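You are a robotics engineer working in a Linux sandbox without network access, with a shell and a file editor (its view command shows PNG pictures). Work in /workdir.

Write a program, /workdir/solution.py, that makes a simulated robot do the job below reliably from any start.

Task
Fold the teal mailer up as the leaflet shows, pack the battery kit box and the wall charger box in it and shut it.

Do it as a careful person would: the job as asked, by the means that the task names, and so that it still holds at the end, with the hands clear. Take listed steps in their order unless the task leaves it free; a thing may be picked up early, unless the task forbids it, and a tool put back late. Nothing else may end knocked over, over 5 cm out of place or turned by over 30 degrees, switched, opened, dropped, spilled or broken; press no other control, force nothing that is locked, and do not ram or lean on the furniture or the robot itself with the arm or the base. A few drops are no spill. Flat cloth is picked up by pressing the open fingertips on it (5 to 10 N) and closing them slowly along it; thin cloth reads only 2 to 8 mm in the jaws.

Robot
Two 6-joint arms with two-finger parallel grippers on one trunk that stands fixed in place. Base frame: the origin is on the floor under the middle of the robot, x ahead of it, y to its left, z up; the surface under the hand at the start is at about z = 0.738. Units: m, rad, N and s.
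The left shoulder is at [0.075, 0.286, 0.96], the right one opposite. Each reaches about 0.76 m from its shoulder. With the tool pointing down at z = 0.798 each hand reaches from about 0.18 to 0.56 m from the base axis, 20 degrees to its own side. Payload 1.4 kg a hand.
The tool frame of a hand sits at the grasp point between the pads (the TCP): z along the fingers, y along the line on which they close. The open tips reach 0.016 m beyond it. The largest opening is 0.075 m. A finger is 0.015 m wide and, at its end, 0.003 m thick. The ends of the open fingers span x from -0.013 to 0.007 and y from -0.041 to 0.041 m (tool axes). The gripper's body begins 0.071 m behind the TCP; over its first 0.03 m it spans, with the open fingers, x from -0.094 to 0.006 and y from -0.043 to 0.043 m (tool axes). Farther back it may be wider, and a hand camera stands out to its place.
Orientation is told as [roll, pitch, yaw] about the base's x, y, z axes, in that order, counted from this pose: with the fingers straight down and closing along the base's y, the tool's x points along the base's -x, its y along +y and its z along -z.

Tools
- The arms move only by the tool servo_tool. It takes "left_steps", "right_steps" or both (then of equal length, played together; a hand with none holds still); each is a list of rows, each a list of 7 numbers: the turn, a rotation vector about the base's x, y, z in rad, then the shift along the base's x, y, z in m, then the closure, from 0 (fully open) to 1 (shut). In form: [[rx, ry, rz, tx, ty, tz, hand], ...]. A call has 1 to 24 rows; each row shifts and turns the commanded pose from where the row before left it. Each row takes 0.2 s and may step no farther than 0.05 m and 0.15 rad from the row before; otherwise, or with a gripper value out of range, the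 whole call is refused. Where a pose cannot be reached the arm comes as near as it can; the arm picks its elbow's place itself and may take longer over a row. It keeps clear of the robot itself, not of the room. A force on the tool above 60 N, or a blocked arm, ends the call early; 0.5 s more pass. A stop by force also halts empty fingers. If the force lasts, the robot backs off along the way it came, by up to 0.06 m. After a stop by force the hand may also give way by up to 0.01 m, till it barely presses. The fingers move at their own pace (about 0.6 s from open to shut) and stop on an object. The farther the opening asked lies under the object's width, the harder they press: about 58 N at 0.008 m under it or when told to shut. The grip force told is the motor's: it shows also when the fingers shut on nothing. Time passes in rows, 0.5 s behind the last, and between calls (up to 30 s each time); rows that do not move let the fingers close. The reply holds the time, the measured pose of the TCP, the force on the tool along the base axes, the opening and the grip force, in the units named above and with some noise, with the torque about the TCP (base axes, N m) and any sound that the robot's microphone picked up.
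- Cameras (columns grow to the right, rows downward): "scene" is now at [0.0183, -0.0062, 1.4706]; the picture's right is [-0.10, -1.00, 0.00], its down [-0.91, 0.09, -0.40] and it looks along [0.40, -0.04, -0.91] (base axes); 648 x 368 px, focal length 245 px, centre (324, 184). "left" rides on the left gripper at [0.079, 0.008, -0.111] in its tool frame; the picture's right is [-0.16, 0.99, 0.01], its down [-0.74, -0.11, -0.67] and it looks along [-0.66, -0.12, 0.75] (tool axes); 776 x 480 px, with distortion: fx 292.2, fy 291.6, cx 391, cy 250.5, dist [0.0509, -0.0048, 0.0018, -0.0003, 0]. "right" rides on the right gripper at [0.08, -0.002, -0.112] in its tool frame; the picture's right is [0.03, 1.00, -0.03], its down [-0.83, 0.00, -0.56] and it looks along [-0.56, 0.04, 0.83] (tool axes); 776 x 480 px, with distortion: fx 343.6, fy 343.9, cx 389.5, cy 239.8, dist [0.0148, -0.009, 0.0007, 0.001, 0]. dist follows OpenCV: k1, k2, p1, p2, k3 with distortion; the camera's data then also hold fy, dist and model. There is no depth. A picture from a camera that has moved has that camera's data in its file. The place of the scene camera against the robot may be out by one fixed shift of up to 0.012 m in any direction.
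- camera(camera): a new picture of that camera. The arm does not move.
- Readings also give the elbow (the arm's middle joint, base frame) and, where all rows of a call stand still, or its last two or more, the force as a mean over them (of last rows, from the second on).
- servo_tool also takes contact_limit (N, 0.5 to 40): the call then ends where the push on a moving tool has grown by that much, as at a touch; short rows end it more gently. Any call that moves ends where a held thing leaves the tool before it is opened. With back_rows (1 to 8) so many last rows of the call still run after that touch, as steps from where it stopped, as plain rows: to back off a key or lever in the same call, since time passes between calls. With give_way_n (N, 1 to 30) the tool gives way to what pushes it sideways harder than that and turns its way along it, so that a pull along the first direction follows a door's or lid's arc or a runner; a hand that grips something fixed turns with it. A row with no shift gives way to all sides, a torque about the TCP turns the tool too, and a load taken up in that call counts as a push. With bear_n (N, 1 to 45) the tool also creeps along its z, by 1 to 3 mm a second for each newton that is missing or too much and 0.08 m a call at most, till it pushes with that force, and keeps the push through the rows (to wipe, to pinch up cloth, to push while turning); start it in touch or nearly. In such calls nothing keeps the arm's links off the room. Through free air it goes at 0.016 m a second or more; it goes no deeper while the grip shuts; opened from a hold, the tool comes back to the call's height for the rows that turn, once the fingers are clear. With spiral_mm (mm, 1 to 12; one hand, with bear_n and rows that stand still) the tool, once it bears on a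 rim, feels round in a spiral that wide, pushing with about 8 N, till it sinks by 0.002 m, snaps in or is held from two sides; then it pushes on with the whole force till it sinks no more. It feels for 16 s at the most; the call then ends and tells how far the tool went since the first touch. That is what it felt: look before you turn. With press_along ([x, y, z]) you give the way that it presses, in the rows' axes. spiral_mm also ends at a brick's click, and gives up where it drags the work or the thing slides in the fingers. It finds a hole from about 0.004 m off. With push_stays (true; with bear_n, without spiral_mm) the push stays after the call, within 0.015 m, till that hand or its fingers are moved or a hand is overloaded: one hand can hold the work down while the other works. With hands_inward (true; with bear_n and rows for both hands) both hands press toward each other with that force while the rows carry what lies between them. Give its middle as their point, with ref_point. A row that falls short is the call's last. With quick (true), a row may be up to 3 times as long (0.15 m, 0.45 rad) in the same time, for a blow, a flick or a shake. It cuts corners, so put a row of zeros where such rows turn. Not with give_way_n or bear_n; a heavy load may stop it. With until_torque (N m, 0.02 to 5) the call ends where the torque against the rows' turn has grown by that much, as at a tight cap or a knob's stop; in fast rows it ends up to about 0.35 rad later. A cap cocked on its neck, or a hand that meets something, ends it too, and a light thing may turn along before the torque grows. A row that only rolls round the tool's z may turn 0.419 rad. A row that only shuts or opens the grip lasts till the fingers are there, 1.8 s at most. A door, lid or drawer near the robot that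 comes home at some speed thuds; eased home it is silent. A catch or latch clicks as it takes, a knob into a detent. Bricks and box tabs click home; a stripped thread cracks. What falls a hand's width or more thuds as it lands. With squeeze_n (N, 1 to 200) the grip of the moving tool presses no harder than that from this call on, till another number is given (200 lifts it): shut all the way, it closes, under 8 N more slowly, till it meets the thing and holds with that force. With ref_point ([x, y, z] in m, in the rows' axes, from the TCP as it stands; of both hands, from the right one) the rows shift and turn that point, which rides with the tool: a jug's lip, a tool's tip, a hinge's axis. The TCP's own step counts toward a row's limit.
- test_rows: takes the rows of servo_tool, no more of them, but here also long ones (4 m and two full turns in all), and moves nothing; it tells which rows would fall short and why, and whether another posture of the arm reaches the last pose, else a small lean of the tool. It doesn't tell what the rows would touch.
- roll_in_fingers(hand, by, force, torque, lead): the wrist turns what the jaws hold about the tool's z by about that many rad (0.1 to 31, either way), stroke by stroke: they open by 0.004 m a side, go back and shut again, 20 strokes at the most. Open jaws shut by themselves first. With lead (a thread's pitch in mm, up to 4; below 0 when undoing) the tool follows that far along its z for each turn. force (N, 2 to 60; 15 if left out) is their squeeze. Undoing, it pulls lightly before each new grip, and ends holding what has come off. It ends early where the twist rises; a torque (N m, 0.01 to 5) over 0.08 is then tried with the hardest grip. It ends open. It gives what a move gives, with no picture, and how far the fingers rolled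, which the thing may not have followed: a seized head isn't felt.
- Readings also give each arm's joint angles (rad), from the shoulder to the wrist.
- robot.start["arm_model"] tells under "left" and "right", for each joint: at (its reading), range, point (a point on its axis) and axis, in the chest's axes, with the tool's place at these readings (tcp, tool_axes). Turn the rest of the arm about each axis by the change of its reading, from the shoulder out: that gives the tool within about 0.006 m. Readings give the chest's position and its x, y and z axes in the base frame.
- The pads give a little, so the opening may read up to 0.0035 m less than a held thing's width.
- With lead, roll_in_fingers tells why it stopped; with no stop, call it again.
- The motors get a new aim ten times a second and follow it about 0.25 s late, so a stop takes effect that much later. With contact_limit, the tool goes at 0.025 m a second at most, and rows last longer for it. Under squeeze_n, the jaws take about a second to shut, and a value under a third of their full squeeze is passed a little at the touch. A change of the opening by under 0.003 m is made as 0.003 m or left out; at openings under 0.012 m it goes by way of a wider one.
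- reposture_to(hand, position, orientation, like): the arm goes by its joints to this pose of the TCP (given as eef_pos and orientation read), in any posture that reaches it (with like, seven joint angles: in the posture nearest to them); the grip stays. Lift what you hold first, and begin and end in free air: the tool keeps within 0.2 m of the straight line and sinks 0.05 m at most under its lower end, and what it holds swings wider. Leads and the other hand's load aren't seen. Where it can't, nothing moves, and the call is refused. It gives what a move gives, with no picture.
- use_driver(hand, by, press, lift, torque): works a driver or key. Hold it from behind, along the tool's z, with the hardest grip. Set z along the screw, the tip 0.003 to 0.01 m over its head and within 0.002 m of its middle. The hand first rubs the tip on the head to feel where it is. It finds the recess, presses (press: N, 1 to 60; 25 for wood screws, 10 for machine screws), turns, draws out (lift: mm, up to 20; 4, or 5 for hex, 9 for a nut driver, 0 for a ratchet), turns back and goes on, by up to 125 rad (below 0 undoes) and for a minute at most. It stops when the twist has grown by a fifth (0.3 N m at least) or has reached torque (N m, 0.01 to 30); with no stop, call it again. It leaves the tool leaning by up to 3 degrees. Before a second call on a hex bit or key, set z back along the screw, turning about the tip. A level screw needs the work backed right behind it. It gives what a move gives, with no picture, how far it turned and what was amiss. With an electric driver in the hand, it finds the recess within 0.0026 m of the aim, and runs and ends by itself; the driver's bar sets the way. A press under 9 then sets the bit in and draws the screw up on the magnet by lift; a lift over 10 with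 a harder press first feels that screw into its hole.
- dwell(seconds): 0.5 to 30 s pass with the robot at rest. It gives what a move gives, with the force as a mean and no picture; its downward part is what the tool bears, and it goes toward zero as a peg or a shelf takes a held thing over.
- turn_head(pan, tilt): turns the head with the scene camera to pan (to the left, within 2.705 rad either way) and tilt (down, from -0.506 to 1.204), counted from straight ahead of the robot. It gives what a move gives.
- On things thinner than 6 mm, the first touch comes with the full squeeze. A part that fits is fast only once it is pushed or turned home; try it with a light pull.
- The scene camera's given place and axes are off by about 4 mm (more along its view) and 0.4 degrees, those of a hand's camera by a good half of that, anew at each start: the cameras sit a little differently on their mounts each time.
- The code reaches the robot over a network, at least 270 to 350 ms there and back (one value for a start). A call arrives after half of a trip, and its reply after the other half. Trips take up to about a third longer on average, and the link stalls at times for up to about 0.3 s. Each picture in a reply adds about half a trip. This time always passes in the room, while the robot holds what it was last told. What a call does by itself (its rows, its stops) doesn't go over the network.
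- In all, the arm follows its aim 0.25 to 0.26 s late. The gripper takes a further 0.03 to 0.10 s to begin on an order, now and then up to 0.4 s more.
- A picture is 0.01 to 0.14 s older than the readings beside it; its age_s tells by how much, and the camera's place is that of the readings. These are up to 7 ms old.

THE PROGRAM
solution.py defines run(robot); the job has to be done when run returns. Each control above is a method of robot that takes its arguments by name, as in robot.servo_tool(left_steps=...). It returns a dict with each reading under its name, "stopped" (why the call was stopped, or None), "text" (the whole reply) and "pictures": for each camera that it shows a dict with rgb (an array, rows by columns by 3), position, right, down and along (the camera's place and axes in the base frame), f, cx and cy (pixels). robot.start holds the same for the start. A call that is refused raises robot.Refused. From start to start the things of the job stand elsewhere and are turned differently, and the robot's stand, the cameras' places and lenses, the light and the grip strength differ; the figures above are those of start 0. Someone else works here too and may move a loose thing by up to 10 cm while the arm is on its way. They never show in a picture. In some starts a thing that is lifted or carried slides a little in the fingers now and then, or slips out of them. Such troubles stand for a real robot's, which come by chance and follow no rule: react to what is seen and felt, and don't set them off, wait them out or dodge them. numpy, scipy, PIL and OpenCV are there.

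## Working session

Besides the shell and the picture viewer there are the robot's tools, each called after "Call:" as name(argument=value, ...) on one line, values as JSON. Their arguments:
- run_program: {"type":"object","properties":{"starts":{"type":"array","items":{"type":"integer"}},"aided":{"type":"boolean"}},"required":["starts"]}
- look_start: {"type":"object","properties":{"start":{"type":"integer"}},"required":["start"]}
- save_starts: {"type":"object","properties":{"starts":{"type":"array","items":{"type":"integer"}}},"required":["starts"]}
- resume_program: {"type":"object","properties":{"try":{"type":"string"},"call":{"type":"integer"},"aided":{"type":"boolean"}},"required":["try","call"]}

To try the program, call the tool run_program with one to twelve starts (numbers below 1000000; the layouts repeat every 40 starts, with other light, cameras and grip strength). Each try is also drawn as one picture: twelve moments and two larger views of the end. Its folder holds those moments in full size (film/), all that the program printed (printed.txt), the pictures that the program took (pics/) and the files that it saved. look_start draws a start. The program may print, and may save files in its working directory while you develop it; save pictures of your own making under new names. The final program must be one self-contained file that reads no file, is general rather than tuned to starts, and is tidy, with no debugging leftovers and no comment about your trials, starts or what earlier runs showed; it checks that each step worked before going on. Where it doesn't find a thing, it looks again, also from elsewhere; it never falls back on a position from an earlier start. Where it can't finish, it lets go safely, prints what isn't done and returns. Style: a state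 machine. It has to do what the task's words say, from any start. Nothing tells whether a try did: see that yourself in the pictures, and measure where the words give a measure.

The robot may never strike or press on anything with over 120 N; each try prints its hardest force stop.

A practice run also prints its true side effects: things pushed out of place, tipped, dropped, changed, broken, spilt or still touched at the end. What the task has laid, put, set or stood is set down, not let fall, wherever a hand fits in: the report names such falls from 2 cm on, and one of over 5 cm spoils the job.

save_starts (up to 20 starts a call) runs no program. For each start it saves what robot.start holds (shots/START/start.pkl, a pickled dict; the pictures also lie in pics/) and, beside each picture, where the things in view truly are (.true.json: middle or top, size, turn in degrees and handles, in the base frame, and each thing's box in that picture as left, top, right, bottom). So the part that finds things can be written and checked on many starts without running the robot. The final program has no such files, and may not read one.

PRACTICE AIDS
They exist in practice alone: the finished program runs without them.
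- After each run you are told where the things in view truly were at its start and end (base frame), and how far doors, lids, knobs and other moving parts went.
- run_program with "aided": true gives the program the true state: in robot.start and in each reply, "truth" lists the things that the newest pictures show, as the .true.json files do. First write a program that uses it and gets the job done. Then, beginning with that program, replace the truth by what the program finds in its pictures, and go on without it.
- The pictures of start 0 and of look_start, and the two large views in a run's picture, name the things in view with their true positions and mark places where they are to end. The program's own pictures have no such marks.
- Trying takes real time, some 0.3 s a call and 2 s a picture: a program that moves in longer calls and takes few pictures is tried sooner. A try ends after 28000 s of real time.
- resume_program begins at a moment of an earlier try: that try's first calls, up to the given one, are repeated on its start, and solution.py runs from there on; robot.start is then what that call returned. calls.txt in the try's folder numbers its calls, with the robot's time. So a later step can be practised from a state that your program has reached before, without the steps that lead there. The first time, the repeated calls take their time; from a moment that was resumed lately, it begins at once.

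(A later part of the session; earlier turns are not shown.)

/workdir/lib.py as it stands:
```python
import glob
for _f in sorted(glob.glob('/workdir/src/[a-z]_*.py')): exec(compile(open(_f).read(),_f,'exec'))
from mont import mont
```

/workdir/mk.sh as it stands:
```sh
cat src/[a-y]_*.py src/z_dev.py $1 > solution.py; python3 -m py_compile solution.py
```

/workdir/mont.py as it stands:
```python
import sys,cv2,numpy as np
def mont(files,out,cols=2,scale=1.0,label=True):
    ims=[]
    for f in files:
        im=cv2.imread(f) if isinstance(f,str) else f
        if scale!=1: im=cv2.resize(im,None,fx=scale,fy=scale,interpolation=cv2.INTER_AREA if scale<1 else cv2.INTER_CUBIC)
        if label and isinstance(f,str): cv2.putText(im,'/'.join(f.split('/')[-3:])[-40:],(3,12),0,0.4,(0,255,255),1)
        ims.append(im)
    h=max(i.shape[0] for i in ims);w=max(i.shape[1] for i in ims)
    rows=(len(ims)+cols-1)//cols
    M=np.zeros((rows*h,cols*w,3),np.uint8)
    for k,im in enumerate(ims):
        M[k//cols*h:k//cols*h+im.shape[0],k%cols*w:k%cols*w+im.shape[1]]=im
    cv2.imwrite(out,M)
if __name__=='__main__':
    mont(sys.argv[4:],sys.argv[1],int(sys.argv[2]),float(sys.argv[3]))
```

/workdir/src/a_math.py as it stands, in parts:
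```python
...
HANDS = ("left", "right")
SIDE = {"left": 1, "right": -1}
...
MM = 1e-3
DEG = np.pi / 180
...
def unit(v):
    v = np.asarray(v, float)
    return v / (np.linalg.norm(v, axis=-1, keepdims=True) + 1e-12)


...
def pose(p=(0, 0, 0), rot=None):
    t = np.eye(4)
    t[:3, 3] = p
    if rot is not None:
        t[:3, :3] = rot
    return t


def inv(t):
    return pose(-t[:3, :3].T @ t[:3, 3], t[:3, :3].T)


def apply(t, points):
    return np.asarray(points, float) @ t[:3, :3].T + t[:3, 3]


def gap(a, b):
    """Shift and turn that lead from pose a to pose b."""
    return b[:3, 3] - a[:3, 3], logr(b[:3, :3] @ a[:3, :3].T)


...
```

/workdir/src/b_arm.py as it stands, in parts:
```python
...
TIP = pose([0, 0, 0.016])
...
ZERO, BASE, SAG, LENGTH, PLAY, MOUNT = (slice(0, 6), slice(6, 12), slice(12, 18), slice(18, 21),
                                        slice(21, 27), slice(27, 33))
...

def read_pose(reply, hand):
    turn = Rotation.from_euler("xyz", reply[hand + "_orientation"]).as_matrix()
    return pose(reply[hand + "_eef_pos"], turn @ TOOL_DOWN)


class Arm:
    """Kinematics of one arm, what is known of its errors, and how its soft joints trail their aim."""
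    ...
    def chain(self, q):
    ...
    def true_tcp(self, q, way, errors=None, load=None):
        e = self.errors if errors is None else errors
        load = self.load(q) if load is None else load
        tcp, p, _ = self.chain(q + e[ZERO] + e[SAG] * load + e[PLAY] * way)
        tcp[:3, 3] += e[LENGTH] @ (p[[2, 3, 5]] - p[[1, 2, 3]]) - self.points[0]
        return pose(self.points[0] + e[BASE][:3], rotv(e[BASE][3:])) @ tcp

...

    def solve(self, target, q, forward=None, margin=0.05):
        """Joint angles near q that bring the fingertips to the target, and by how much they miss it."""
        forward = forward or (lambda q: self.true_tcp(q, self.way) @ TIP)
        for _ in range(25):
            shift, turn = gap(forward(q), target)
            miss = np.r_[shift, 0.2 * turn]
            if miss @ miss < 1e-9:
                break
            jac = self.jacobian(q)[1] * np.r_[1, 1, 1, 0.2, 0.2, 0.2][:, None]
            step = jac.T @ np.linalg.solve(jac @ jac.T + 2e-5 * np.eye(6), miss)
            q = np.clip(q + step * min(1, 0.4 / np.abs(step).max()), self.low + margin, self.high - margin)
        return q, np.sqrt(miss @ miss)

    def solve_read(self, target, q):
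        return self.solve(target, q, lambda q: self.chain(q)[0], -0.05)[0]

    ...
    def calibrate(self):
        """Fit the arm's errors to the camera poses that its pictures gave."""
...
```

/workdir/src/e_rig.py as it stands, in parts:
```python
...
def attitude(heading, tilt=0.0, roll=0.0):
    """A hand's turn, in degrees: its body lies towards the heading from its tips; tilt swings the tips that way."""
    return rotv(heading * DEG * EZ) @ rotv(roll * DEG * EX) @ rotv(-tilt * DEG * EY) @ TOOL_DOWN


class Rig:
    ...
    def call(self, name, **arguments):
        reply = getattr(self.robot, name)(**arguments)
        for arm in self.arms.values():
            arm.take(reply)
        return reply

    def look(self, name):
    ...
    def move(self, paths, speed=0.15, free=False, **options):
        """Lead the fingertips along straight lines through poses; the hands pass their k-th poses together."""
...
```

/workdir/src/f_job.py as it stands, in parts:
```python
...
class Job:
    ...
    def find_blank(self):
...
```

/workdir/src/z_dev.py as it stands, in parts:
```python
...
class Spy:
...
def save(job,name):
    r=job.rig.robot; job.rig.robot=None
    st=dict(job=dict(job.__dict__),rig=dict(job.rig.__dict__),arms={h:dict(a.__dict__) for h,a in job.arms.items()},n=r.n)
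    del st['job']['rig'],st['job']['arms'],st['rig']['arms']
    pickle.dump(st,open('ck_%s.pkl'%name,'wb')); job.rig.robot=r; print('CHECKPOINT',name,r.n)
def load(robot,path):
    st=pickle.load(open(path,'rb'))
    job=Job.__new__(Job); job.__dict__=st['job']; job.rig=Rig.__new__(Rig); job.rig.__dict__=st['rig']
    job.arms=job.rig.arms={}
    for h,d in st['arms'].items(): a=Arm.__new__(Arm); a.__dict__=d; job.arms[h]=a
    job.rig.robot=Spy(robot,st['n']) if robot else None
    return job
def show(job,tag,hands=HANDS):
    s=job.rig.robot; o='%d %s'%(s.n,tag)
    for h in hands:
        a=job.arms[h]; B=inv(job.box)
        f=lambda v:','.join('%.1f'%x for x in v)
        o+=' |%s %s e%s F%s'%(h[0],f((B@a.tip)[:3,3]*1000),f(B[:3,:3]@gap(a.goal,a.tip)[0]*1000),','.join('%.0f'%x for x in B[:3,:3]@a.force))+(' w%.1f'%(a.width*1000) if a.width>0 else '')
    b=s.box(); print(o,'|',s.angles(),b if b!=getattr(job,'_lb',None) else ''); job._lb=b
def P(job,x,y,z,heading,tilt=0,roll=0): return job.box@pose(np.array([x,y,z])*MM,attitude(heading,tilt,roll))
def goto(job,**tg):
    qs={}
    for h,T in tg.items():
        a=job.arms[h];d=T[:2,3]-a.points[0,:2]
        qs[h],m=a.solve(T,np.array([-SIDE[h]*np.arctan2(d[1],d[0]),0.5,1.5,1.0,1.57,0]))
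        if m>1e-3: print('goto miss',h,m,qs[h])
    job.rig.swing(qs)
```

Call:
resume_program(try="runs/007_start25", call=60, aided=true)

```text
start 25: the program crashed; ended at 116 s after 2 calls; force stops 0; side effects: post box is still touched; picture: runs/010_start25/film.png
truly, at the start (base frame, m): teal mailer middle [0.388, 0.061, 0.741], turned -97.0 degrees; battery kit box middle [0.363, -0.287, 0.749], turned -110.0 degrees; teal mailer inside top [0.392, 0.06, 0.743], turned -97.0 degrees; wall charger box middle [0.474, -0.202, 0.752], turned 157.0 degrees; lens ring middle [0.42, -0.539, 0.756], turned -116.0 degrees; teal mailer left inner wall middle [0.413, 0.278, 0.741], turned to 0.0 degrees (shut 90.0, open 0.0); yellow cloth middle [0.5, 0.51, 0.758], its own corners [[0.584, 0.517, 0.746], [0.528, 0.459, 0.742], [0.413, 0.496, 0.741], [0.47, 0.626, 0.743]], 29% lying open; camera module middle [0.446, -0.486, 0.758], turned -116.0 degrees; teal mailer left front ear middle [0.304, 0.207, 0.741], turned to -0.0 degrees (shut 90.0, open 0.0); teal mailer left wall top middle [0.409, 0.241, 0.741], turned to 0.0 degrees (shut 90.0, open 0.0); camera module middle [0.466, -0.443, 0.758], turned -116.0 degrees; loudspeaker middle [0.444, -0.607, 0.757], turned -116.0 degrees; sim reader middle [0.467, -0.559, 0.758], turned -116.0 degrees; teal mailer left outer wall middle [0.404, 0.203, 0.741], turned to 0.0 degrees (shut 90.0, open 0.0); vibration motor middle [0.491, -0.51, 0.757], turned -116.0 degrees; parts carrier middle [0.487, -0.545, 0.748], turned -116.0 degrees
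truly, at the end (base frame, m): teal mailer middle [0.388, 0.061, 0.741], turned -97.0 degrees; teal mailer inside top [0.392, 0.06, 0.743], turned -97.0 degrees; wall charger box middle [0.474, -0.202, 0.752], turned 157.0 degrees; teal mailer front wall middle [0.288, 0.072, 0.741], turned to -0.0 degrees (shut 90.0, open 0.0); teal mailer left outer wall middle [0.405, 0.203, 0.741], turned to 0.0 degrees (shut 90.0, open 0.0); teal mailer right front ear middle [0.273, -0.062, 0.742], turned to 0.0 degrees (shut 90.0, open 0.0); teal mailer left wall top middle [0.409, 0.24, 0.741], turned to -0.0 degrees (shut 90.0, open 0.0); teal mailer left front ear middle [0.305, 0.206, 0.741], turned to 0.0 degrees (shut 90.0, open 0.0); teal mailer left back ear middle [0.503, 0.183, 0.741], turned to 0.0 degrees (shut 90.0, open 0.0); teal mailer back wall middle [0.488, 0.049, 0.741], turned to 0.0 degrees (shut 90.0, open 0.0); teal mailer left inner wall middle [0.413, 0.277, 0.741], turned to -0.0 degrees (shut 90.0, open 0.0); teal mailer right outer wall middle [0.371, -0.081, 0.741], turned to -0.0 degrees (shut 90.0, open 0.0); teal mailer right wall top middle [0.367, -0.119, 0.741], turned to -0.0 degrees (shut 90.0, open 0.0); teal mailer left lid wing middle [0.602, 0.16, 0.741], turned to 0.0 degrees (shut 90.0, open 0.0); teal mailer lid middle [0.587, 0.037, 0.741], turned to -0.0 degrees (shut 90.0, open 0.0); teal mailer right back ear middle [0.471, -0.085, 0.741], turned to -0.0 degrees (shut 90.0, open 0.0)
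truly, parts that move: teal mailer left inner wall turns from 90 (shut) to 0 (open) degrees: 0 at the start, 0 to 0 on the way, -0 at the end; teal mailer left front ear turns from 90 (shut) to 0 (open) degrees: -0 at the start, -0 to -0 on the way, 0 at the end; teal mailer left wall top turns from 90 (shut) to 0 (open) degrees: 0 at the start, 0 to 0 on the way, -0 at the end; teal mailer left outer wall turns from 90 (shut) to 0 (open) degrees: 0 at the start, 0 to 0 on the way, 0 at the end; teal mailer front wall turns from 90 (shut) to 0 (open) degrees: -0 at the start, -0 to -0 on the way, -0 at the end; teal mailer left back ear turns from 90 (shut) to 0 (open) degrees: 0 at the start, 0 to 0 on the way, 0 at the end; teal mailer back wall turns from 90 (shut) to 0 (open) degrees: 0 at the start, 0 to 0 on the way, 0 at the end; teal mailer right front ear turns from 90 (shut) to 0 (open) degrees: 0 at the start, 0 to 0 on the way, 0 at the end
   [62] right hand out of reach, approached as far as the arm can: row 5 (row 5: the arm would meet the robot's body; short by 0.005 m and 0.0 rad)
["right hand out of reach, approached as far as the arm can: row 5 (row 5: the arm would meet the robot's body; short by 0.005 m and 0.0 rad)"] None
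Traceback (most recent call last):
  File "solution.py", line 605, in run
    rig.move({'right':[p(-146,-40,10,*A),p(-146,-40,-5,*A)]},0.08)
    ~~~~~~~~^^^^^^^^^^^^^^^^^^^^^^^^^^^^^^^^^^^^^^^^^^^^^^^^^^^^^^
  File "solution.py", line 436, in move
    reply = self.play(rows, **options)
  File "solution.py", line 411, in play
    raise Trouble("a move was cut short")
<run_path>.Trouble: a move was cut short
```

```bash
cd /workdir; cat > exp/e5.py <<'E'
def run(robot):
    job=Job(Spy(robot)); rig=job.rig; p=lambda *a:P(job,*a)
    job.find_blank(); job.calibrate(); rig.look('scene'); save(job,'cal')
    L,R=job.arms['left'],job.arms['right']
    try:
        A=(90,25,-15)
        goto(job,left=p(20,60,40,-90,25),right=p(-146,-40,40,*A))
        rig.move({'left':p(20,60,-12,-90,25),'right':p(-146,-40,-6,*A)},0.05)
        rig.move({'right':p(-118,-40,-6,*A)},0.03); show(job,'in')
        arc=lambda a,r:p(-66.4-r*np.cos(a*DEG),-40,r*np.sin(a*DEG)-2,*A)
        for a in (5,15,30,45):
            rig.move({'right':arc(a,52)},0.03); show(job,'arc %d'%a,['right'])
        rig.move({'right':p(-146,-40,20,*A)},0.05); show(job,'off',[])
        for a in (70,90,110,130,150):
            rig.move({'right':[p(-145,-40,3,*A)]+[arc(b,55) for b in range(10,a+1,20)]},0.06); show(job,'arc %d'%a,['right'])
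            rig.move({'right':[arc(min(a,90),55),p(-146,-40,20,*A)]},0.1); show(job,'off',[])
            rig.call('dwell',seconds=3); show(job,'dwell',[])
        rig.call('dwell',seconds=20); show(job,'dwell',[])
        rig.look('scene'); show(job,'',[])
        save(job,'a')
    except Trouble: pass
E
cat > exp/e6.py <<'E'
def run(robot):
    job=Job(robot); rng=np.random.default_rng(1); out=[]
    def rnd(h,lo,hi):
        a=job.arms[h]
        while 1:
            p=rng.uniform(lo,hi)*[1,SIDE[h],1];d=p[:2]-a.points[0,:2];b=np.arctan2(d[1],d[0])
            T=pose(p,attitude(b/DEG+rng.uniform(-100,100),rng.uniform(-30,55),rng.uniform(-45,45)))
            q,m=a.solve(T,np.array([-SIDE[h]*b,0.5,1.5,1.0,1.57,0]),lambda q:a.chain(q)[0])
            if m<1e-4 and q[2]>0.5: return T,q
    for k in range(500):
        rows={};rec={};g=float(rng.random()<0.7)
        if k<250:
            h=HANDS[k%2];T,q=rnd(h,[0.33,-0.1,0.74],[0.36,0.3,0.9]);rec[h]=(T,q,np.array([-0.009,0,0]))
        else:
            for h in HANDS: T,q=rnd(h,[0.33,0.13,0.76],[0.47,0.14,0.85]);rec[h]=(T,q,np.array([0,-SIDE[h]*0.006,0]))
        for h,(T,q,d) in rec.items():
            s,t=gap(job.arms[h].aim,T);rows[h+'_steps']=[[*t,*s,g]]+[[0,0,0,*d,g]]*23
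        try: r=robot.test_rows(**rows);out.append((rec,g,{k:v for k,v in r.items()}))
        except robot.Refused as e: print(e)
    pickle.dump(out,open('tr.pkl','wb'))
E
sh mk.sh exp/e5.py
```

```text
(no output)
```

Call:
run_program(starts=[35], aided=true)

```text
start 35: the program ran to its end; ended at 164 s after 59 calls; force stops 0; side effects: post box is still touched; picture: runs/011_start35/film.png
truly, at the start (base frame, m): teal mailer middle [0.415, 0.032, 0.749], turned -93.0 degrees; battery kit box middle [0.621, -0.221, 0.756], turned -160.0 degrees; teal mailer inside top [0.419, 0.032, 0.75], turned -93.0 degrees; wall charger box middle [0.401, -0.259, 0.761], turned 163.0 degrees; teal mailer right inner wall middle [0.403, -0.186, 0.749], turned to 0.0 degrees (shut 90.0, open 0.0); teal mailer right wall top middle [0.405, -0.148, 0.749], turned to 0.0 degrees (shut 90.0, open 0.0); teal mailer right front ear middle [0.308, -0.097, 0.749], turned to -0.0 degrees (shut 90.0, open 0.0); teal mailer right outer wall middle [0.407, -0.111, 0.749], turned to 0.0 degrees (shut 90.0, open 0.0); yellow cloth middle [0.463, 0.563, 0.766], its own corners [[0.547, 0.576, 0.753], [0.496, 0.514, 0.75], [0.377, 0.542, 0.748], [0.424, 0.676, 0.75]], 29% lying open; teal mailer left inner wall middle [0.428, 0.25, 0.749], turned to 0.0 degrees (shut 90.0, open 0.0); camera module middle [0.485, -0.385, 0.765], turned -106.0 degrees; teal mailer left wall top middle [0.426, 0.213, 0.749], turned to 0.0 degrees (shut 90.0, open 0.0); teal mailer left front ear middle [0.324, 0.173, 0.749], turned to -0.0 degrees (shut 90.0, open 0.0); teal mailer right back ear middle [0.507, -0.108, 0.749], turned to 0.0 degrees (shut 90.0, open 0.0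); camera module middle [0.472, -0.432, 0.765], turned -106.0 degrees; teal mailer left outer wall middle [0.424, 0.175, 0.749], turned to 0.0 degrees (shut 90.0, open 0.0)
truly, at the end (base frame, m): teal mailer middle [0.416, 0.032, 0.749], turned -93.0 degrees; battery kit box middle [0.621, -0.221, 0.756], turned -160.0 degrees; teal mailer inside top [0.42, 0.032, 0.75], turned -93.0 degrees; wall charger box middle [0.401, -0.259, 0.761], turned 163.0 degrees; teal mailer left outer wall middle [0.424, 0.175, 0.749], turned to 0.0 degrees (shut 90.0, open 0.0); teal mailer front wall middle [0.315, 0.038, 0.749], turned to 0.0 degrees (shut 90.0, open 0.0); teal mailer right front ear middle [0.308, -0.097, 0.749], turned to -0.0 degrees (shut 90.0, open 0.0); teal mailer left back ear middle [0.523, 0.161, 0.749], turned to 0.0 degrees (shut 90.0, open 0.0); teal mailer back wall middle [0.517, 0.026, 0.749], turned to 0.0 degrees (shut 90.0, open 0.0); teal mailer left wall top middle [0.426, 0.212, 0.749], turned to -0.0 degrees (shut 90.0, open 0.0); teal mailer left front ear middle [0.324, 0.172, 0.749], turned to 0.0 degrees (shut 90.0, open 0.0); teal mailer left inner wall middle [0.428, 0.25, 0.749], turned to -0.0 degrees (shut 90.0, open 0.0); teal mailer right outer wall middle [0.408, -0.111, 0.749], turned to -0.0 degrees (shut 90.0, open 0.0); teal mailer left lid wing middle [0.624, 0.143, 0.749], turned to 0.0 degrees (shut 90.0, open 0.0); teal mailer lid middle [0.616, 0.02, 0.749], turned to -0.0 degrees (shut 90.0, open 0.0); teal mailer right wall top middle [0.405, -0.149, 0.749], turned to -0.0 degrees (shut 90.0, open 0.0)
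truly, parts that move: teal mailer right inner wall turns from 90 (shut) to 0 (open) degrees: 0 at the start, 0 to 0 on the way, 0 at the end; teal mailer right wall top turns from 90 (shut) to 0 (open) degrees: 0 at the start, 0 to 0 on the way, -0 at the end; teal mailer right front ear turns from 90 (shut) to 0 (open) degrees: -0 at the start, -0 to -0 on the way, -0 at the end; teal mailer right outer wall turns from 90 (shut) to 0 (open) degrees: 0 at the start, 0 to 0 on the way, -0 at the end; teal mailer left inner wall turns from 90 (shut) to 0 (open) degrees: 0 at the start, 0 to 0 on the way, -0 at the end; teal mailer left wall top turns from 90 (shut) to 0 (open) degrees: 0 at the start, 0 to 0 on the way, -0 at the end; teal mailer left front ear turns from 90 (shut) to 0 (open) degrees: -0 at the start, -0 to -0 on the way, 0 at the end; teal mailer right back ear turns from 90 (shut) to 0 (open) degrees: 0 at the start, 0 to 0 on the way, 0 at the end
blank 0.9930230975151062 429 [0.4 0.  0.7]
left 269 [-10.1 -12.9  -3.2] [-0.8  2.3 -2.4] [-3.  4.  6.  1.  3.  0.]
left 214 [-0.8  1.2  0.7] [ 0.3  0.7 -1.4] [-5.  2.  4. -7. -4. -4.]
left 265 [-2.2  2.7  1.8] [-0.5  0.3  2.7] [-0. -4. -3.  8. -0. -4.]
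left 177 [ 2.2  3.  -2. ] [-1.4 -1.4 -1.6] [ 3.  7. -7.  8. -2. -1.]
left 159 [ 1.1  5.6 -0.4] [-0.4 -1.3  1.1] [ 2. -2.  0. -1.  0.  5.]
left 204 [-0.   1.8  1.1] [-0.2  1.  -0.1] [ 1. -1.  2.  1.  5.  2.]
left 98 [ 2.5 -4.2  2.8] [-0.6  1.8 -0.2] [-0.  4. -2.  8.  4. -1.]
[0.9 0.5 0.6 1.2 1.1 0.7 0.8]
right 337 [-8.8 -3.9  0.1] [-0.2 -2.4  0.2] [-3.  1. -1.  7.  3.  2.]
right 196 [ 0.6  0.2 -0.6] [1.6 1.7 0.1] [ 1.  4. -6. -1.  0.  5.]
right 335 [ 1.7 -1.4  2.2] [0.7 0.7 1.8] [ 1. -0. -7.  4.  1.  3.]
right 239 [ 1.5 -1.  -0.8] [-1.9  1.6  0.5] [ 6. -6. 10. -5.  2.  2.]
right 185 [ 1.5 -5.8 -1.6] [-1.6  0.6 -0.8] [4. 1. 0. 3. 4. 5.]
right 208 [-0.7 -2.3  1.1] [-1.1 -1.9  0.8] [ 1. -8. 11. -0.  6.  5.]
right 128 [2.4 1.7 2.8] [-1.1 -0.3 -1. ] [ 3. -2.  9. -6.  2. -1.]
[0.9 0.6 0.5 0.6 1.4 1.  1.2]
CHECKPOINT cal 34
37 in |l 17.4,61.3,1.5 e-2.6,1.3,13.5 F-4,4,10 |r -144.9,-45.3,-1.8 e-26.9,-5.3,4.2 F-11,-7,19 |  [0.415, 0.032, 0.749] -93.0 t0
38 arc 5 |r -121.0,-38.8,6.4 e-2.9,1.2,3.9 F-1,-1,-1 |  
39 arc 15 |r -117.4,-36.5,11.1 e-0.7,3.5,-0.4 F-0,1,-2 |  
40 arc 30 |r -112.1,-36.8,25.3 e-0.7,3.2,1.3 F0,0,-2 |  
41 arc 45 |r -102.4,-37.9,35.8 e0.8,2.1,1.0 F-1,2,-2 |  
42 off |  
43 arc 70 |r -81.6,-38.5,50.9 e3.5,1.2,0.4 F-2,-2,-1 |  [0.416, 0.032, 0.749] -93.0 t0
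44 off |  
45 dwell |  
46 arc 90 |r -64.3,-40.4,53.1 e2.1,-0.4,0.1 F-2,-2,-0 |  
47 off |  
48 dwell |  
49 arc 110 |r -45.2,-39.4,49.8 e2.4,0.6,0.2 F-2,-1,1 |  
50 off |  
51 dwell |  
52 arc 130 |r -27.6,-40.3,41.9 e3.4,-0.3,1.8 F-3,-2,1 |  
53 off |  
54 dwell |  
55 arc 150 |r -20.8,-44.7,24.1 e-2.1,-4.7,-1.4 F-2,-1,2 |  
56 off |  
57 dwell |  
58 dwell |  
59  |  
CHECKPOINT a 59
```

```bash
cd /workdir; sh mk.sh exp/e6.py
```

```text
(no output)
```

Call:
run_program(starts=[11])

```text
start 11: the program ran to its end; ended at 164 s after 500 calls; force stops 0; side effects: none; picture: runs/012_start11/film.png
truly, at the start (base frame, m): teal mailer middle [0.377, 0.043, 0.745], turned -93.0 degrees; battery kit box middle [0.283, -0.308, 0.754], turned -103.0 degrees; teal mailer inside top [0.381, 0.043, 0.747], turned -93.0 degrees; wall charger box middle [0.588, -0.278, 0.758], turned -14.0 degrees; camera module middle [0.384, -0.505, 0.761], turned -107.0 degrees; lens ring middle [0.366, -0.564, 0.759], turned -107.0 degrees; teal mailer left inner wall middle [0.39, 0.261, 0.745], turned to 0.0 degrees (shut 90.0, open 0.0); lens ring middle [0.351, -0.611, 0.759], turned -107.0 degrees; camera module middle [0.398, -0.458, 0.761], turned -107.0 degrees; teal mailer left wall top middle [0.388, 0.224, 0.745], turned to 0.0 degrees (shut 90.0, open 0.0); sim reader middle [0.412, -0.576, 0.76], turned -107.0 degrees; vibration motor middle [0.429, -0.521, 0.76], turned -107.0 degrees; yellow cloth middle [0.508, 0.515, 0.762], its own corners [[0.593, 0.517, 0.75], [0.534, 0.462, 0.746], [0.42, 0.506, 0.745], [0.485, 0.632, 0.747]], 29% lying open; teal mailer left front ear middle [0.286, 0.184, 0.745], turned to -0.0 degrees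 (shut 90.0, open 0.0); loudspeaker middle [0.396, -0.629, 0.76], turned -107.0 degrees; earpiece middle [0.444, -0.472, 0.76], turned -107.0 degrees
truly, at the end (base frame, m): teal mailer middle [0.377, 0.043, 0.745], turned -93.0 degrees; battery kit box middle [0.283, -0.308, 0.754], turned -103.0 degrees; teal mailer inside top [0.381, 0.043, 0.747], turned -93.0 degrees; wall charger box middle [0.588, -0.278, 0.758], turned -14.0 degrees; camera module middle [0.384, -0.505, 0.761], turned -107.0 degrees; lens ring middle [0.366, -0.564, 0.759], turned -107.0 degrees; teal mailer left inner wall middle [0.39, 0.261, 0.745], turned to 0.0 degrees (shut 90.0, open 0.0); lens ring middle [0.351, -0.611, 0.759], turned -107.0 degrees; camera module middle [0.398, -0.458, 0.761], turned -107.0 degrees; teal mailer left wall top middle [0.388, 0.224, 0.745], turned to 0.0 degrees (shut 90.0, open 0.0); sim reader middle [0.412, -0.576, 0.76], turned -107.0 degrees; vibration motor middle [0.429, -0.521, 0.76], turned -107.0 degrees; yellow cloth middle [0.508, 0.515, 0.762], its own corners [[0.593, 0.517, 0.75], [0.534, 0.462, 0.746], [0.42, 0.506, 0.745], [0.485, 0.632, 0.747]], 29% lying open; teal mailer left front ear middle [0.286, 0.184, 0.745], turned to -0.0 degrees (shut 90.0, open 0.0); loudspeaker middle [0.396, -0.629, 0.76], turned -107.0 degrees; earpiece middle [0.444, -0.472, 0.76], turned -107.0 degrees
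truly, parts that move: teal mailer left inner wall turns from 90 (shut) to 0 (open) degrees: 0 at the start, 0 to 0 on the way, 0 at the end; teal mailer left wall top turns from 90 (shut) to 0 (open) degrees: 0 at the start, 0 to 0 on the way, 0 at the end; teal mailer left front ear turns from 90 (shut) to 0 (open) degrees: -0 at the start, -0 to -0 on the way, -0 at the end
```

```bash
cd /workdir; cat > t7.py <<'E'
from lib import *
import re,collections
out=pickle.load(open('runs/012_start11/tr.pkl','rb'))
print(out[0][2]);print(out[300][2]['text'][:600])
C=collections.Counter()
for rec,g,r in out: C.update([(len(rec),x) for x in set(re.findall(r'\d+: ([a-z\' ]+)',r['text']))])
print(C)
E
python3 t7.py | cut -c1-1500
```

```text
{'stopped': None, 'text': "left hand would fall short: row 20, 21, 22, 23, 24 (row 20: the arm would meet the robot's body; short by 0.004 m and 0.0 rad; no clear posture reaches the last pose from here; it does with the tool turned by [0.0, 0.262, -0.017] rad about the base axes)", 'left hand would fall short': "row 20, 21, 22, 23, 24 (row 20: the arm would meet the robot's body; short by 0.004 m and 0.0 rad; no clear posture reaches the last pose from here; it does with the tool turned by [0.0, 0.262, -0.017] rad about the base axes)", 'pictures': {}}
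every row is in reach
Counter({(1, "the arm would meet the robot's body"): 229, (2, 'the arm would meet the other arm'): 93, (2, 'joint '): 74, (1, 'joint '): 14, (2, "the arm would meet the robot's body"): 2})
```

```bash
cd /workdir; python3 - <<'E'
s=open('src/b_arm.py').read()
s=s.replace('''def read_pose(''','''def finger_balls():
    """Balls (x, y, z, radius) that fill one shut finger, in the fingertip's frame."""
    balls = []
    for depth in (1, 3.5, 7, 11, 16, 22, 29, 37, 46, 56, 67, 78):
        thick = np.interp(depth, [0, 20, 50, 70], [2, 7.5, 21, 29])
        back = np.interp(depth, [0, 51, 62, 70], [-7, -50, -68, -92])
        radius = min(thick / 2, 6)
        for x in np.linspace(6 - radius, back + radius, 3 + depth // 12):
            balls += [(x, y, -depth, radius) for y in {radius, thick - radius}]
    return np.array(balls) * MM


FINGER = finger_balls()
PALM = np.array([(x, y, -97, 11) for x in np.linspace(-83, -5, 5) for y in np.linspace(-37, 37, 5)]
                + [(-44, 0, z, 30) for z in range(-125, -190, -15)] + [(-80, 0, -114, 17)]) * MM
DECK = np.array([[-0.2, -0.45, 0.835], [0.155, 0.45, 0.893]])


def ball_gap(a, b):
    return (np.linalg.norm(a[:, None, :3] - b[:, :3], axis=2) - a[:, 3:] - b[:, 3]).min()


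def deck_gap(balls):
    outside = np.maximum(DECK[0] - balls[:, :3], balls[:, :3] - DECK[1])
    return (np.linalg.norm(np.maximum(outside, 0), axis=1) + np.minimum(outside.max(1), 0) - balls[:, 3]).min()


def read_pose(''',1)
s=s.replace('''    def solve(self,''','''    def hand_balls(self, grip):
        """Balls that fill the gripper and its camera, in the fingertips' frame."""
        finger = FINGER + [0, 0.0375 * (1 - grip), 0, 0]
        lens = self.mount[:3, 3] - TIP[:3, 3]
        case = lens - 0.011 * self.mount[:3, 2]
        stalk = [(*(case + u * ([-0.02, 0, case[2]] - case)), 0.006) for u in np.linspace(0.2, 1, 8)]
        return np.vstack([finger, finger * [1, -1, 1, 1], PALM, stalk, [(*case, 0.017)]])

    def balls(self, q, grip, true=True):
        """Balls that fill the arm from the elbow on."""
        e = self.errors * true
        tcp, p, axes = self.chain(q + e[ZERO])
        links = [(*(p[4] + u * unit(p[4] - p[5] + 0.0353 * tcp[:3, 2])), 0.032) for u in (0.012, 0.036)]
        links += [(*(p[3] + u * axes[3]), 0.034) for u in (-0.012, 0.012)] + [(*(p[3] + p[4]) / 2, 0.03)]
        links += [(*(p[2] + u * (p[3] - p[2])), 0.06 - 0.03 * u) for u in np.linspace(0, 0.9, 8)]
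        hand = self.hand_balls(grip)
        balls = np.vstack([np.c_[apply(tcp @ TIP, hand[:, :3]), hand[:, 3]], links])
        if true:
            balls[:, :3] = apply(self.true_tcp(q, self.way) @ inv(tcp), balls[:, :3])
        return balls

    def solve(self,''',1)
open('src/b_arm.py','w').write(s)
E
cat > t7.py <<'E'
from lib import *
import re,collections
out=pickle.load(open('runs/012_start11/tr.pkl','rb'))
st=pickle.load(open('shots/11/start.pkl','rb'));A={h:Arm(st,h) for h in HANDS}
nf=2*len(FINGER);names=['fing']*nf+['rail']*25+['cyl']*5+['blk']+['stalk']*8+['cam']+['j5']*2+['j4']*2+['l4']+['fore']*8
print(len(names))
D=collections.defaultdict(list)
for rec,g,r in out:
    m=re.findall(r"row (\d+): the arm would meet the (robot|other)",r['text'])
    if not m or 'joint' in r['text']: continue
    k=min(int(x[0]) for x in m)-1.5;B={}
    for h,(T,q,d) in rec.items():
        q=A[h].solve_read(pose(T[:3,3]+k*d,T[:3,:3]),q);B[h]=A[h].balls(q,g,False)
    if len(rec)==1:
        ds=[deck_gap(b[None]) for b in B[h]];i=np.argmin(ds);D[names[i]+(str(g) if i<nf+25 else '')].append(round(ds[i]*1000))
    elif m[0][1]=='other':
        a,b=B.values();ds=np.linalg.norm(a[:, None, :3] - b[:, :3], axis=2) - a[:, 3:] - b[:, 3];i,j=np.unravel_index(ds.argmin(),ds.shape)
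        D['-'.join(sorted([names[i],names[j]]))+(str(g) if min(i,j)<nf+25 else '')].append(round(ds.min()*1000))
for k in sorted(D): print(k,sorted(D[k]))
E
python3 t7.py
```

```text
Traceback (most recent call last):
  File "/workdir/t7.py", line 1, in <module>
    from lib import *
  File "/workdir/lib.py", line 2, in <module>
    for _f in sorted(glob.glob('/workdir/src/[a-z]_*.py')): exec(compile(open(_f).read(),_f,'exec'))
                                                            ~~~~^^^^^^^^^^^^^^^^^^^^^^^^^^^^^^^^^^^^
  File "/workdir/src/b_arm.py", line 30, in <module>
    FINGER = finger_balls()
  File "/workdir/src/b_arm.py", line 25, in finger_balls
    for x in np.linspace(6 - radius, back + radius, 3 + depth // 12):
             ~~~~~~~~~~~^^^^^^^^^^^^^^^^^^^^^^^^^^^^^^^^^^^^^^^^^^^^
TypeError: 'float' object cannot be interpreted as an integer
```

```bash
cd /workdir; sed -i 's/for depth in (1, 3.5, 7,/for depth in (1, 4, 7,/' src/b_arm.py; python3 t7.py
```

```text
247
blk-fing1.0 [-18]
cam [-43, -36, -34, -34, -33, -30, -30, -28, -27, -26, -25, -25, -23, -22, -22, -21, -21, -20, -19, -18, -15, -15, -14, -13, -12, -12, -11, -9, -9, -9, -8, -7, -7, -5, -5, -4, -3, -2, -2, -2, -2, -1, 0, 0, 0, 1, 1, 2, 2, 3, 3, 3, 3, 3, 3, 3, 4, 4, 4, 4, 5, 5, 6, 6, 6, 7, 7, 7, 8, 10, 10, 10, 10, 10, 11, 12, 14, 15, 15, 18, 19, 20, 20, 22, 25, 28, 29, 32, 33, 34, 36]
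cam-cyl [-35, -34, -24, 1]
cam-j5 [-14, -9, -6, -2, -1, 4]
cam-l4 [0]
cam-rail0.0 [-15]
cam-stalk [-14]
cyl [-20, -19, -17, -16, -13, -6, -1, 7, 10, 13]
cyl-fing0.0 [-26, -26, -24, -21, -17]
cyl-j5 [-6, 5]
fing-fing0.0 [-9, -2]
fing-fing1.0 [2]
fing-j51.0 [5, 25, 27]
fing-rail0.0 [-14, -12, -12, -11, -9]
fing-rail1.0 [-14, -10, -9]
fing-stalk1.0 [-6]
fing0.0 [-23, -21, -20, -18, -17, -17, -16, -16, -15, -13, -11, -9, -7, -7, -5, -5, -2, -2, 0, 0, 1, 2, 4, 4, 5, 7, 7, 9, 10, 10, 11, 11, 13, 18, 44]
fing1.0 [-13, -10, -8, -8, -6, -6, -1, 0, 1, 1, 2, 6, 8, 9, 9, 9, 10, 10, 11, 11, 12, 13, 14, 15, 15, 18, 19, 20, 20, 20, 22, 23, 24, 24, 25, 27, 27, 28, 28, 29, 34, 37, 37, 38, 39, 41, 42, 44]
fore-j4 [-19]
fore-j5 [-36]
j4 [3, 37]
j4-j5 [-1, 3, 3]
j5-j5 [-17, -14, -7, -3, -2, -2, 3, 4, 6, 10]
j5-l4 [4]
j5-rail1.0 [-6, 6, 14]
rail-rail1.0 [-19, -15, -12, -7, -5, 1, 11]
rail0.0 [15]
rail1.0 [-7, -2, 3, 4, 4, 4, 6, 6, 7, 8, 11, 12, 12, 13, 14, 16, 16, 17, 17, 18, 19, 20, 22, 23, 23, 24, 25, 25, 25, 25, 25, 28, 29, 29, 30, 32, 33, 42, 42, 45]
stalk [10, 14]
```

```bash
cd /workdir; cat > t8.py <<'E'
from lib import *
import re,collections,lib
from scipy.optimize import least_squares
out=pickle.load(open('runs/012_start11/tr.pkl','rb'))
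st=pickle.load(open('shots/11/start.pkl','rb'));A={h:Arm(st,h) for h in HANDS}
nf=2*len(FINGER);names=np.array(['fing']*nf+['rail']*25+['cyl']*5+['blk']+['stalk']*8+['cam']+['j5']*2+['j4']*2+['l4']+['fore']*8)
for gm in ('g',0,1):
  S=[]
  for rec,g,r in out:
    m=re.findall(r"row (\d+): the arm would meet the (robot|other)",r['text'])
    if not m or 'joint' in r['text'] or len(rec)>1 or m[0][0]=='1': continue
    k=min(int(x[0]) for x in m)-1.5
    for h,(T,q,d) in rec.items():
        q=A[h].solve_read(pose(T[:3,3]+k*d,T[:3,:3]),q);S.append(A[h].balls(q,g if gm=='g' else gm,False))
  for nocam in(0,1):
    keep=~np.isin(names,['cam','stalk']) if nocam else np.ones(len(names),bool)
    def f(x):
        DECK[1,0],DECK[0,2],DECK[1,2]=x;return np.array([deck_gap(b[keep]) for b in S])*1000
    o=least_squares(lambda x:f(x[:3])-x[3],[0.155,0.82,0.893,5],loss='soft_l1',f_scale=3);print(gm,nocam,o.x*[1000,1000,1000,1],o.fun.std(),np.percentile(o.fun,[0,5,25,75,95,100]))
E
python3 t8.py
```

```text
g 0 [223.7 753.7 922.1 -55.9] 12.618017711745388 [-19.2 -14.2  -7.7  11.8  22.7  57.3]
g 1 [ 302.9  695.6  996.9 -123.7] 20.78054623009968 [-28.1 -19.1 -10.9  11.7  49.9  67.2]
0 0 [151.  794.6 852.    9.9] 8.613006524893823 [-12.2  -6.7  -2.6   2.9   6.4  64.8]
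0 1 [ 287.1  668.2  979.9 -123.7] 22.82897008121346 [-11.2  -6.8  -2.7   3.2  64.1  83. ]
1 0 [240.9 744.7 933.4 -65.8] 12.621989678237625 [-22.5 -19.6  -9.8   8.7  18.2  49.5]
1 1 [268.  678.5 964.5 -87.6] 19.808698762471536 [-31.4 -18.3  -8.1   9.4  49.3  66. ]
```

```bash
cd /workdir; sed -i 's/^DECK = .*/DECK = np.array([[-0.2, -0.45, 0.795], [0.15, 0.45, 0.893]])/' src/b_arm.py; sed -i 's/balls(q,g,False)/balls(q,0,False);g=0/' t7.py; sed -i 's/^        ds=\[deck_gap(b\[None\]) for b in B\[h\]\];i=np.argmin(ds);/        ds=[deck_gap(b[None]) for b in B[h]];i=np.argmin(ds);(ds[i]>0.024 or ds[i]<-0.012) and print(h,round(ds[i]*1000),names[i],B[h][i]*1000,q);/' t7.py; python3 t7.py
```

```text
247
left -12 fing [141.1 -43.2 887.    6. ] [ 1.4  0.4  1.7  0.8  2.1 -0.1]
right -22 cam [113.2 -64.4 887.9  17. ] [1.  0.8 1.9 0.9 1.7 0.8]
left -33 cam [118.1  70.8 876.9  17. ] [0.8 0.2 2.5 0.5 1.8 1.5]
right -15 fing [ 135.6 -277.8  884.     6. ] [ 0.1 -1.1  2.9  0.9  1.2 -1.4]
left -18 cam [149.2 213.1 885.6  17. ] [-0.1  0.4  2.7  0.2  1.2  0.8]
left -17 fing [135.   -3.5 882.5   6. ] [ 1.3 -0.1  2.7 -0.3  1.7 -0.1]
left -34 cam [116.8 248.3 875.8  17. ] [-0.4 -0.1  3.   0.   1.2  0.5]
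right -15 fing [133.4 -57.3 879.3   1.1] [ 1.6 -0.   2.2  0.8  2.3  1.7]
right -43 cam [ 86.1 -65.6 866.7  17. ] [ 1.2  0.1  2.5 -0.   1.9  0.7]
left -28 cam [ 95.5 186.8 882.5  17. ] [ 0.3  0.2  2.9 -0.3  1.   0.8]
left -26 cam [ 12.8 -89.4 883.6  17. ] [1.5 0.8 1.3 1.4 2.4 1.6]
right -22 cam [ 145.3 -161.8  873.5   17. ] [0.2 0.3 2.7 0.2 1.4 1.1]
left -17 fing [ 99.6 214.  876.8   1.1] [ 0.3 -0.2  2.6  1.1  1.  -1.1]
right -29 cam [137.7 -82.5 872.9  17. ] [0.7 0.  2.7 0.2 1.8 1.6]
left -30 cam [ 90.1  59.1 879.8  17. ] [ 0.9  0.1  2.6 -0.   1.6  1.3]
right -12 cam [ 101.1 -186.1  898.    17. ] [ 0.6 -0.1  2.6  0.9  2.2  1.3]
left -20 fing [135.6  22.4 878.9   6. ] [ 1.5 -0.2  2.6 -0.   2.1 -0.5]
left -13 fing [142.   64.5 885.7   6. ] [ 1.3 -0.1  2.4  0.4  1.8 -0.6]
left -21 cam [117.   34.3 888.9  17. ] [0.9 0.5 2.2 0.8 1.6 1.4]
right 49 fing [ 205.2 -196.2  894.7    6. ] [ 0.7 -0.1  2.5  0.8  2.3  0.2]
right -18 fing [131.8  43.4 881.1   6. ] [ 1.2  0.7  1.6  1.1  1.6 -0.8]
left -14 fing [140.3  97.8 884.7   6. ] [ 1.  -0.4  2.8  0.   1.4 -0.7]
left -14 fing [141.9 176.  878.5   6. ] [ 1.2 -0.6  2.8  0.4  2.2 -0.3]
right -19 fing [133.6  43.6 879.8   6. ] [ 1.4  0.1  2.4 -0.   1.7 -1.2]
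left -14 fing [136.3 170.3 885.1   6. ] [ 0.7 -0.4  2.8  0.4  1.4 -1.5]
right -13 fing [ 142.6 -179.6  872.4    6. ] [ 0.8 -0.9  3.   0.4  2.  -1. ]
left -25 cam [ 78.1 156.7 884.9  17. ] [0.8 0.3 2.4 1.4 2.2 1.9]
right -17 fing [131.8 -17.1 881.6   6. ] [ 1.3  0.3  2.   1.1  2.1 -0.1]
right -19 fing [133.9   0.5 875.3   3.2] [ 1.5 -0.2  2.5  0.1  1.8 -1. ]
right -36 cam [ 105.  -160.4  874.4   17. ] [1.1 0.2 2.4 0.4 2.2 0.5]
right 34 cam [ 134.1 -262.1  943.8   17. ] [ 0.3 -0.2  2.5  0.7  1.9  0.3]
right -13 cam [ 118.  -287.3  897.4   17. ] [-0.2 -0.8  2.9  0.3  1.2  0.1]
left -18 fing [137.7  -4.7 880.3   6. ] [ 1.2  0.1  2.4  0.1  1.7 -0.8]
left -16 fing [131.4 248.4 878.5   1.1] [ 0.4 -0.4  2.5  1.1  1.4 -0.9]
right -19 cam [ 132.2 -143.6  891.    17. ] [ 0.7 -0.4  2.7  0.8  2.2  1.8]
right -17 fing [132.7   8.9 881.8   6. ] [ 1.   0.2  2.5 -0.4  1.1 -1.4]
right -30 cam [107.7 -73.2 880.2  17. ] [0.8 0.1 2.6 0.2 1.7 1.4]
right -26 fing [128.5 -65.9 872.8   6. ] [ 1.2 -0.1  2.6  0.2  2.  -1.1]
left 25 cam [128.  330.8 934.7  17. ] [-0.3 -0.2  2.5  0.7  1.  -0.2]
right -20 cam [139.4 -75.8 889.9  17. ] [0.7 0.6 2.2 0.5 1.2 1.1]
right -18 cam [ 83.8 -75.9 892.2  17. ] [1.2 0.2 2.2 0.4 2.  0.8]
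left -25 cam [116.2 273.3 885.   17. ] [0.6 0.1 2.7 0.3 1.7 0.1]
right -16 cyl [ 163.2 -125.1  898.2   30. ] [ 1.   0.4  2.8 -0.7  1.8 -0.6]
right -22 cam [ 93.9 -15.2 888.4  17. ] [1.3 0.7 1.6 1.1 2.4 0.9]
right -18 fing [133.7 -72.3 880.7   6. ] [ 1.3 -0.3  2.9 -0.5  1.9 -0.7]
left -12 cyl [167.1  91.4 896.8  30. ] [ 1.1  0.5  2.7 -0.9  2.2 -0.1]
right -14 cyl [ 166.  -209.6  886.4   30. ] [ 0.7  0.4  3.1 -0.9  2.4  1.8]
cam [-43, -36, -34, -33, -30, -30, -29, -28, -26, -25, -25, -22, -22, -22, -21, -20, -19, -18, -18, -13, -12, -11, -10, -10, -9, -9, -8, -7, -7, -7, -5, -4, -4, -4, -2, 0, 0, 1, 2, 3, 3, 3, 3, 3, 3, 4, 4, 4, 4, 5, 5, 5, 5, 7, 7, 7, 8, 8, 8, 8, 8, 8, 8, 8, 9, 9, 9, 9, 10, 10, 11, 11, 11, 12, 12, 13, 13, 14, 14, 15, 15, 16, 16, 22, 25, 34]
cam-cyl [-35, -34, -24]
cam-fing0 [-14, -14, -7]
cam-j5 [-14, -9, -6, -2, -1, 4, 4]
cam-l4 [0]
cam-rail0 [-15]
cam-stalk [-14]
cyl [-16, -14, -12, -11, -8, -2, 3, 10]
cyl-fing0 [-26, -26, -24, -21, -18, -17, -17, -16]
cyl-j5 [5]
fing-fing0 [-11, -9, -8, -8, -7, -5, -4, -2, 5]
fing-j50 [-1, 0, 3, 6, 8]
fing-rail0 [-16, -14, -14, -12, -12, -12, -11, -11, -10, -10, -9, 0]
fing0 [-26, -20, -19, -19, -18, -18, -18, -17, -17, -17, -17, -16, -15, -15, -14, -14, -14, -13, -13, -12, -12, -12, -11, -11, -9, -9, -9, -8, -8, -8, -8, -8, -6, -6, -6, -6, -6, -5, -5, -4, -3, -3, -3, -2, 0, 0, 0, 1, 2, 2, 2, 2, 3, 3, 3, 3, 3, 4, 4, 4, 5, 5, 5, 5, 5, 5, 6, 6, 7, 7, 7, 7, 7, 7, 7, 7, 8, 8, 8, 8, 8, 8, 8, 9, 9, 9, 9, 9, 9, 9, 9, 10, 10, 10, 10, 11, 11, 11, 11, 11, 11, 11, 11, 11, 12, 12, 12, 12, 12, 12, 12, 13, 13, 13, 13, 13, 13, 13, 14, 14, 14, 15, 15, 15, 15, 15, 15, 15, 16, 16, 16, 17, 17, 49]
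fore-j4 [-19]
fore-j5 [-36]
j4 [5]
j4-j5 [-1, 3]
j5-j5 [-17, -14, -7, -2, 4]
j5-rail0 [-6]
rail-rail0 [-19]
```

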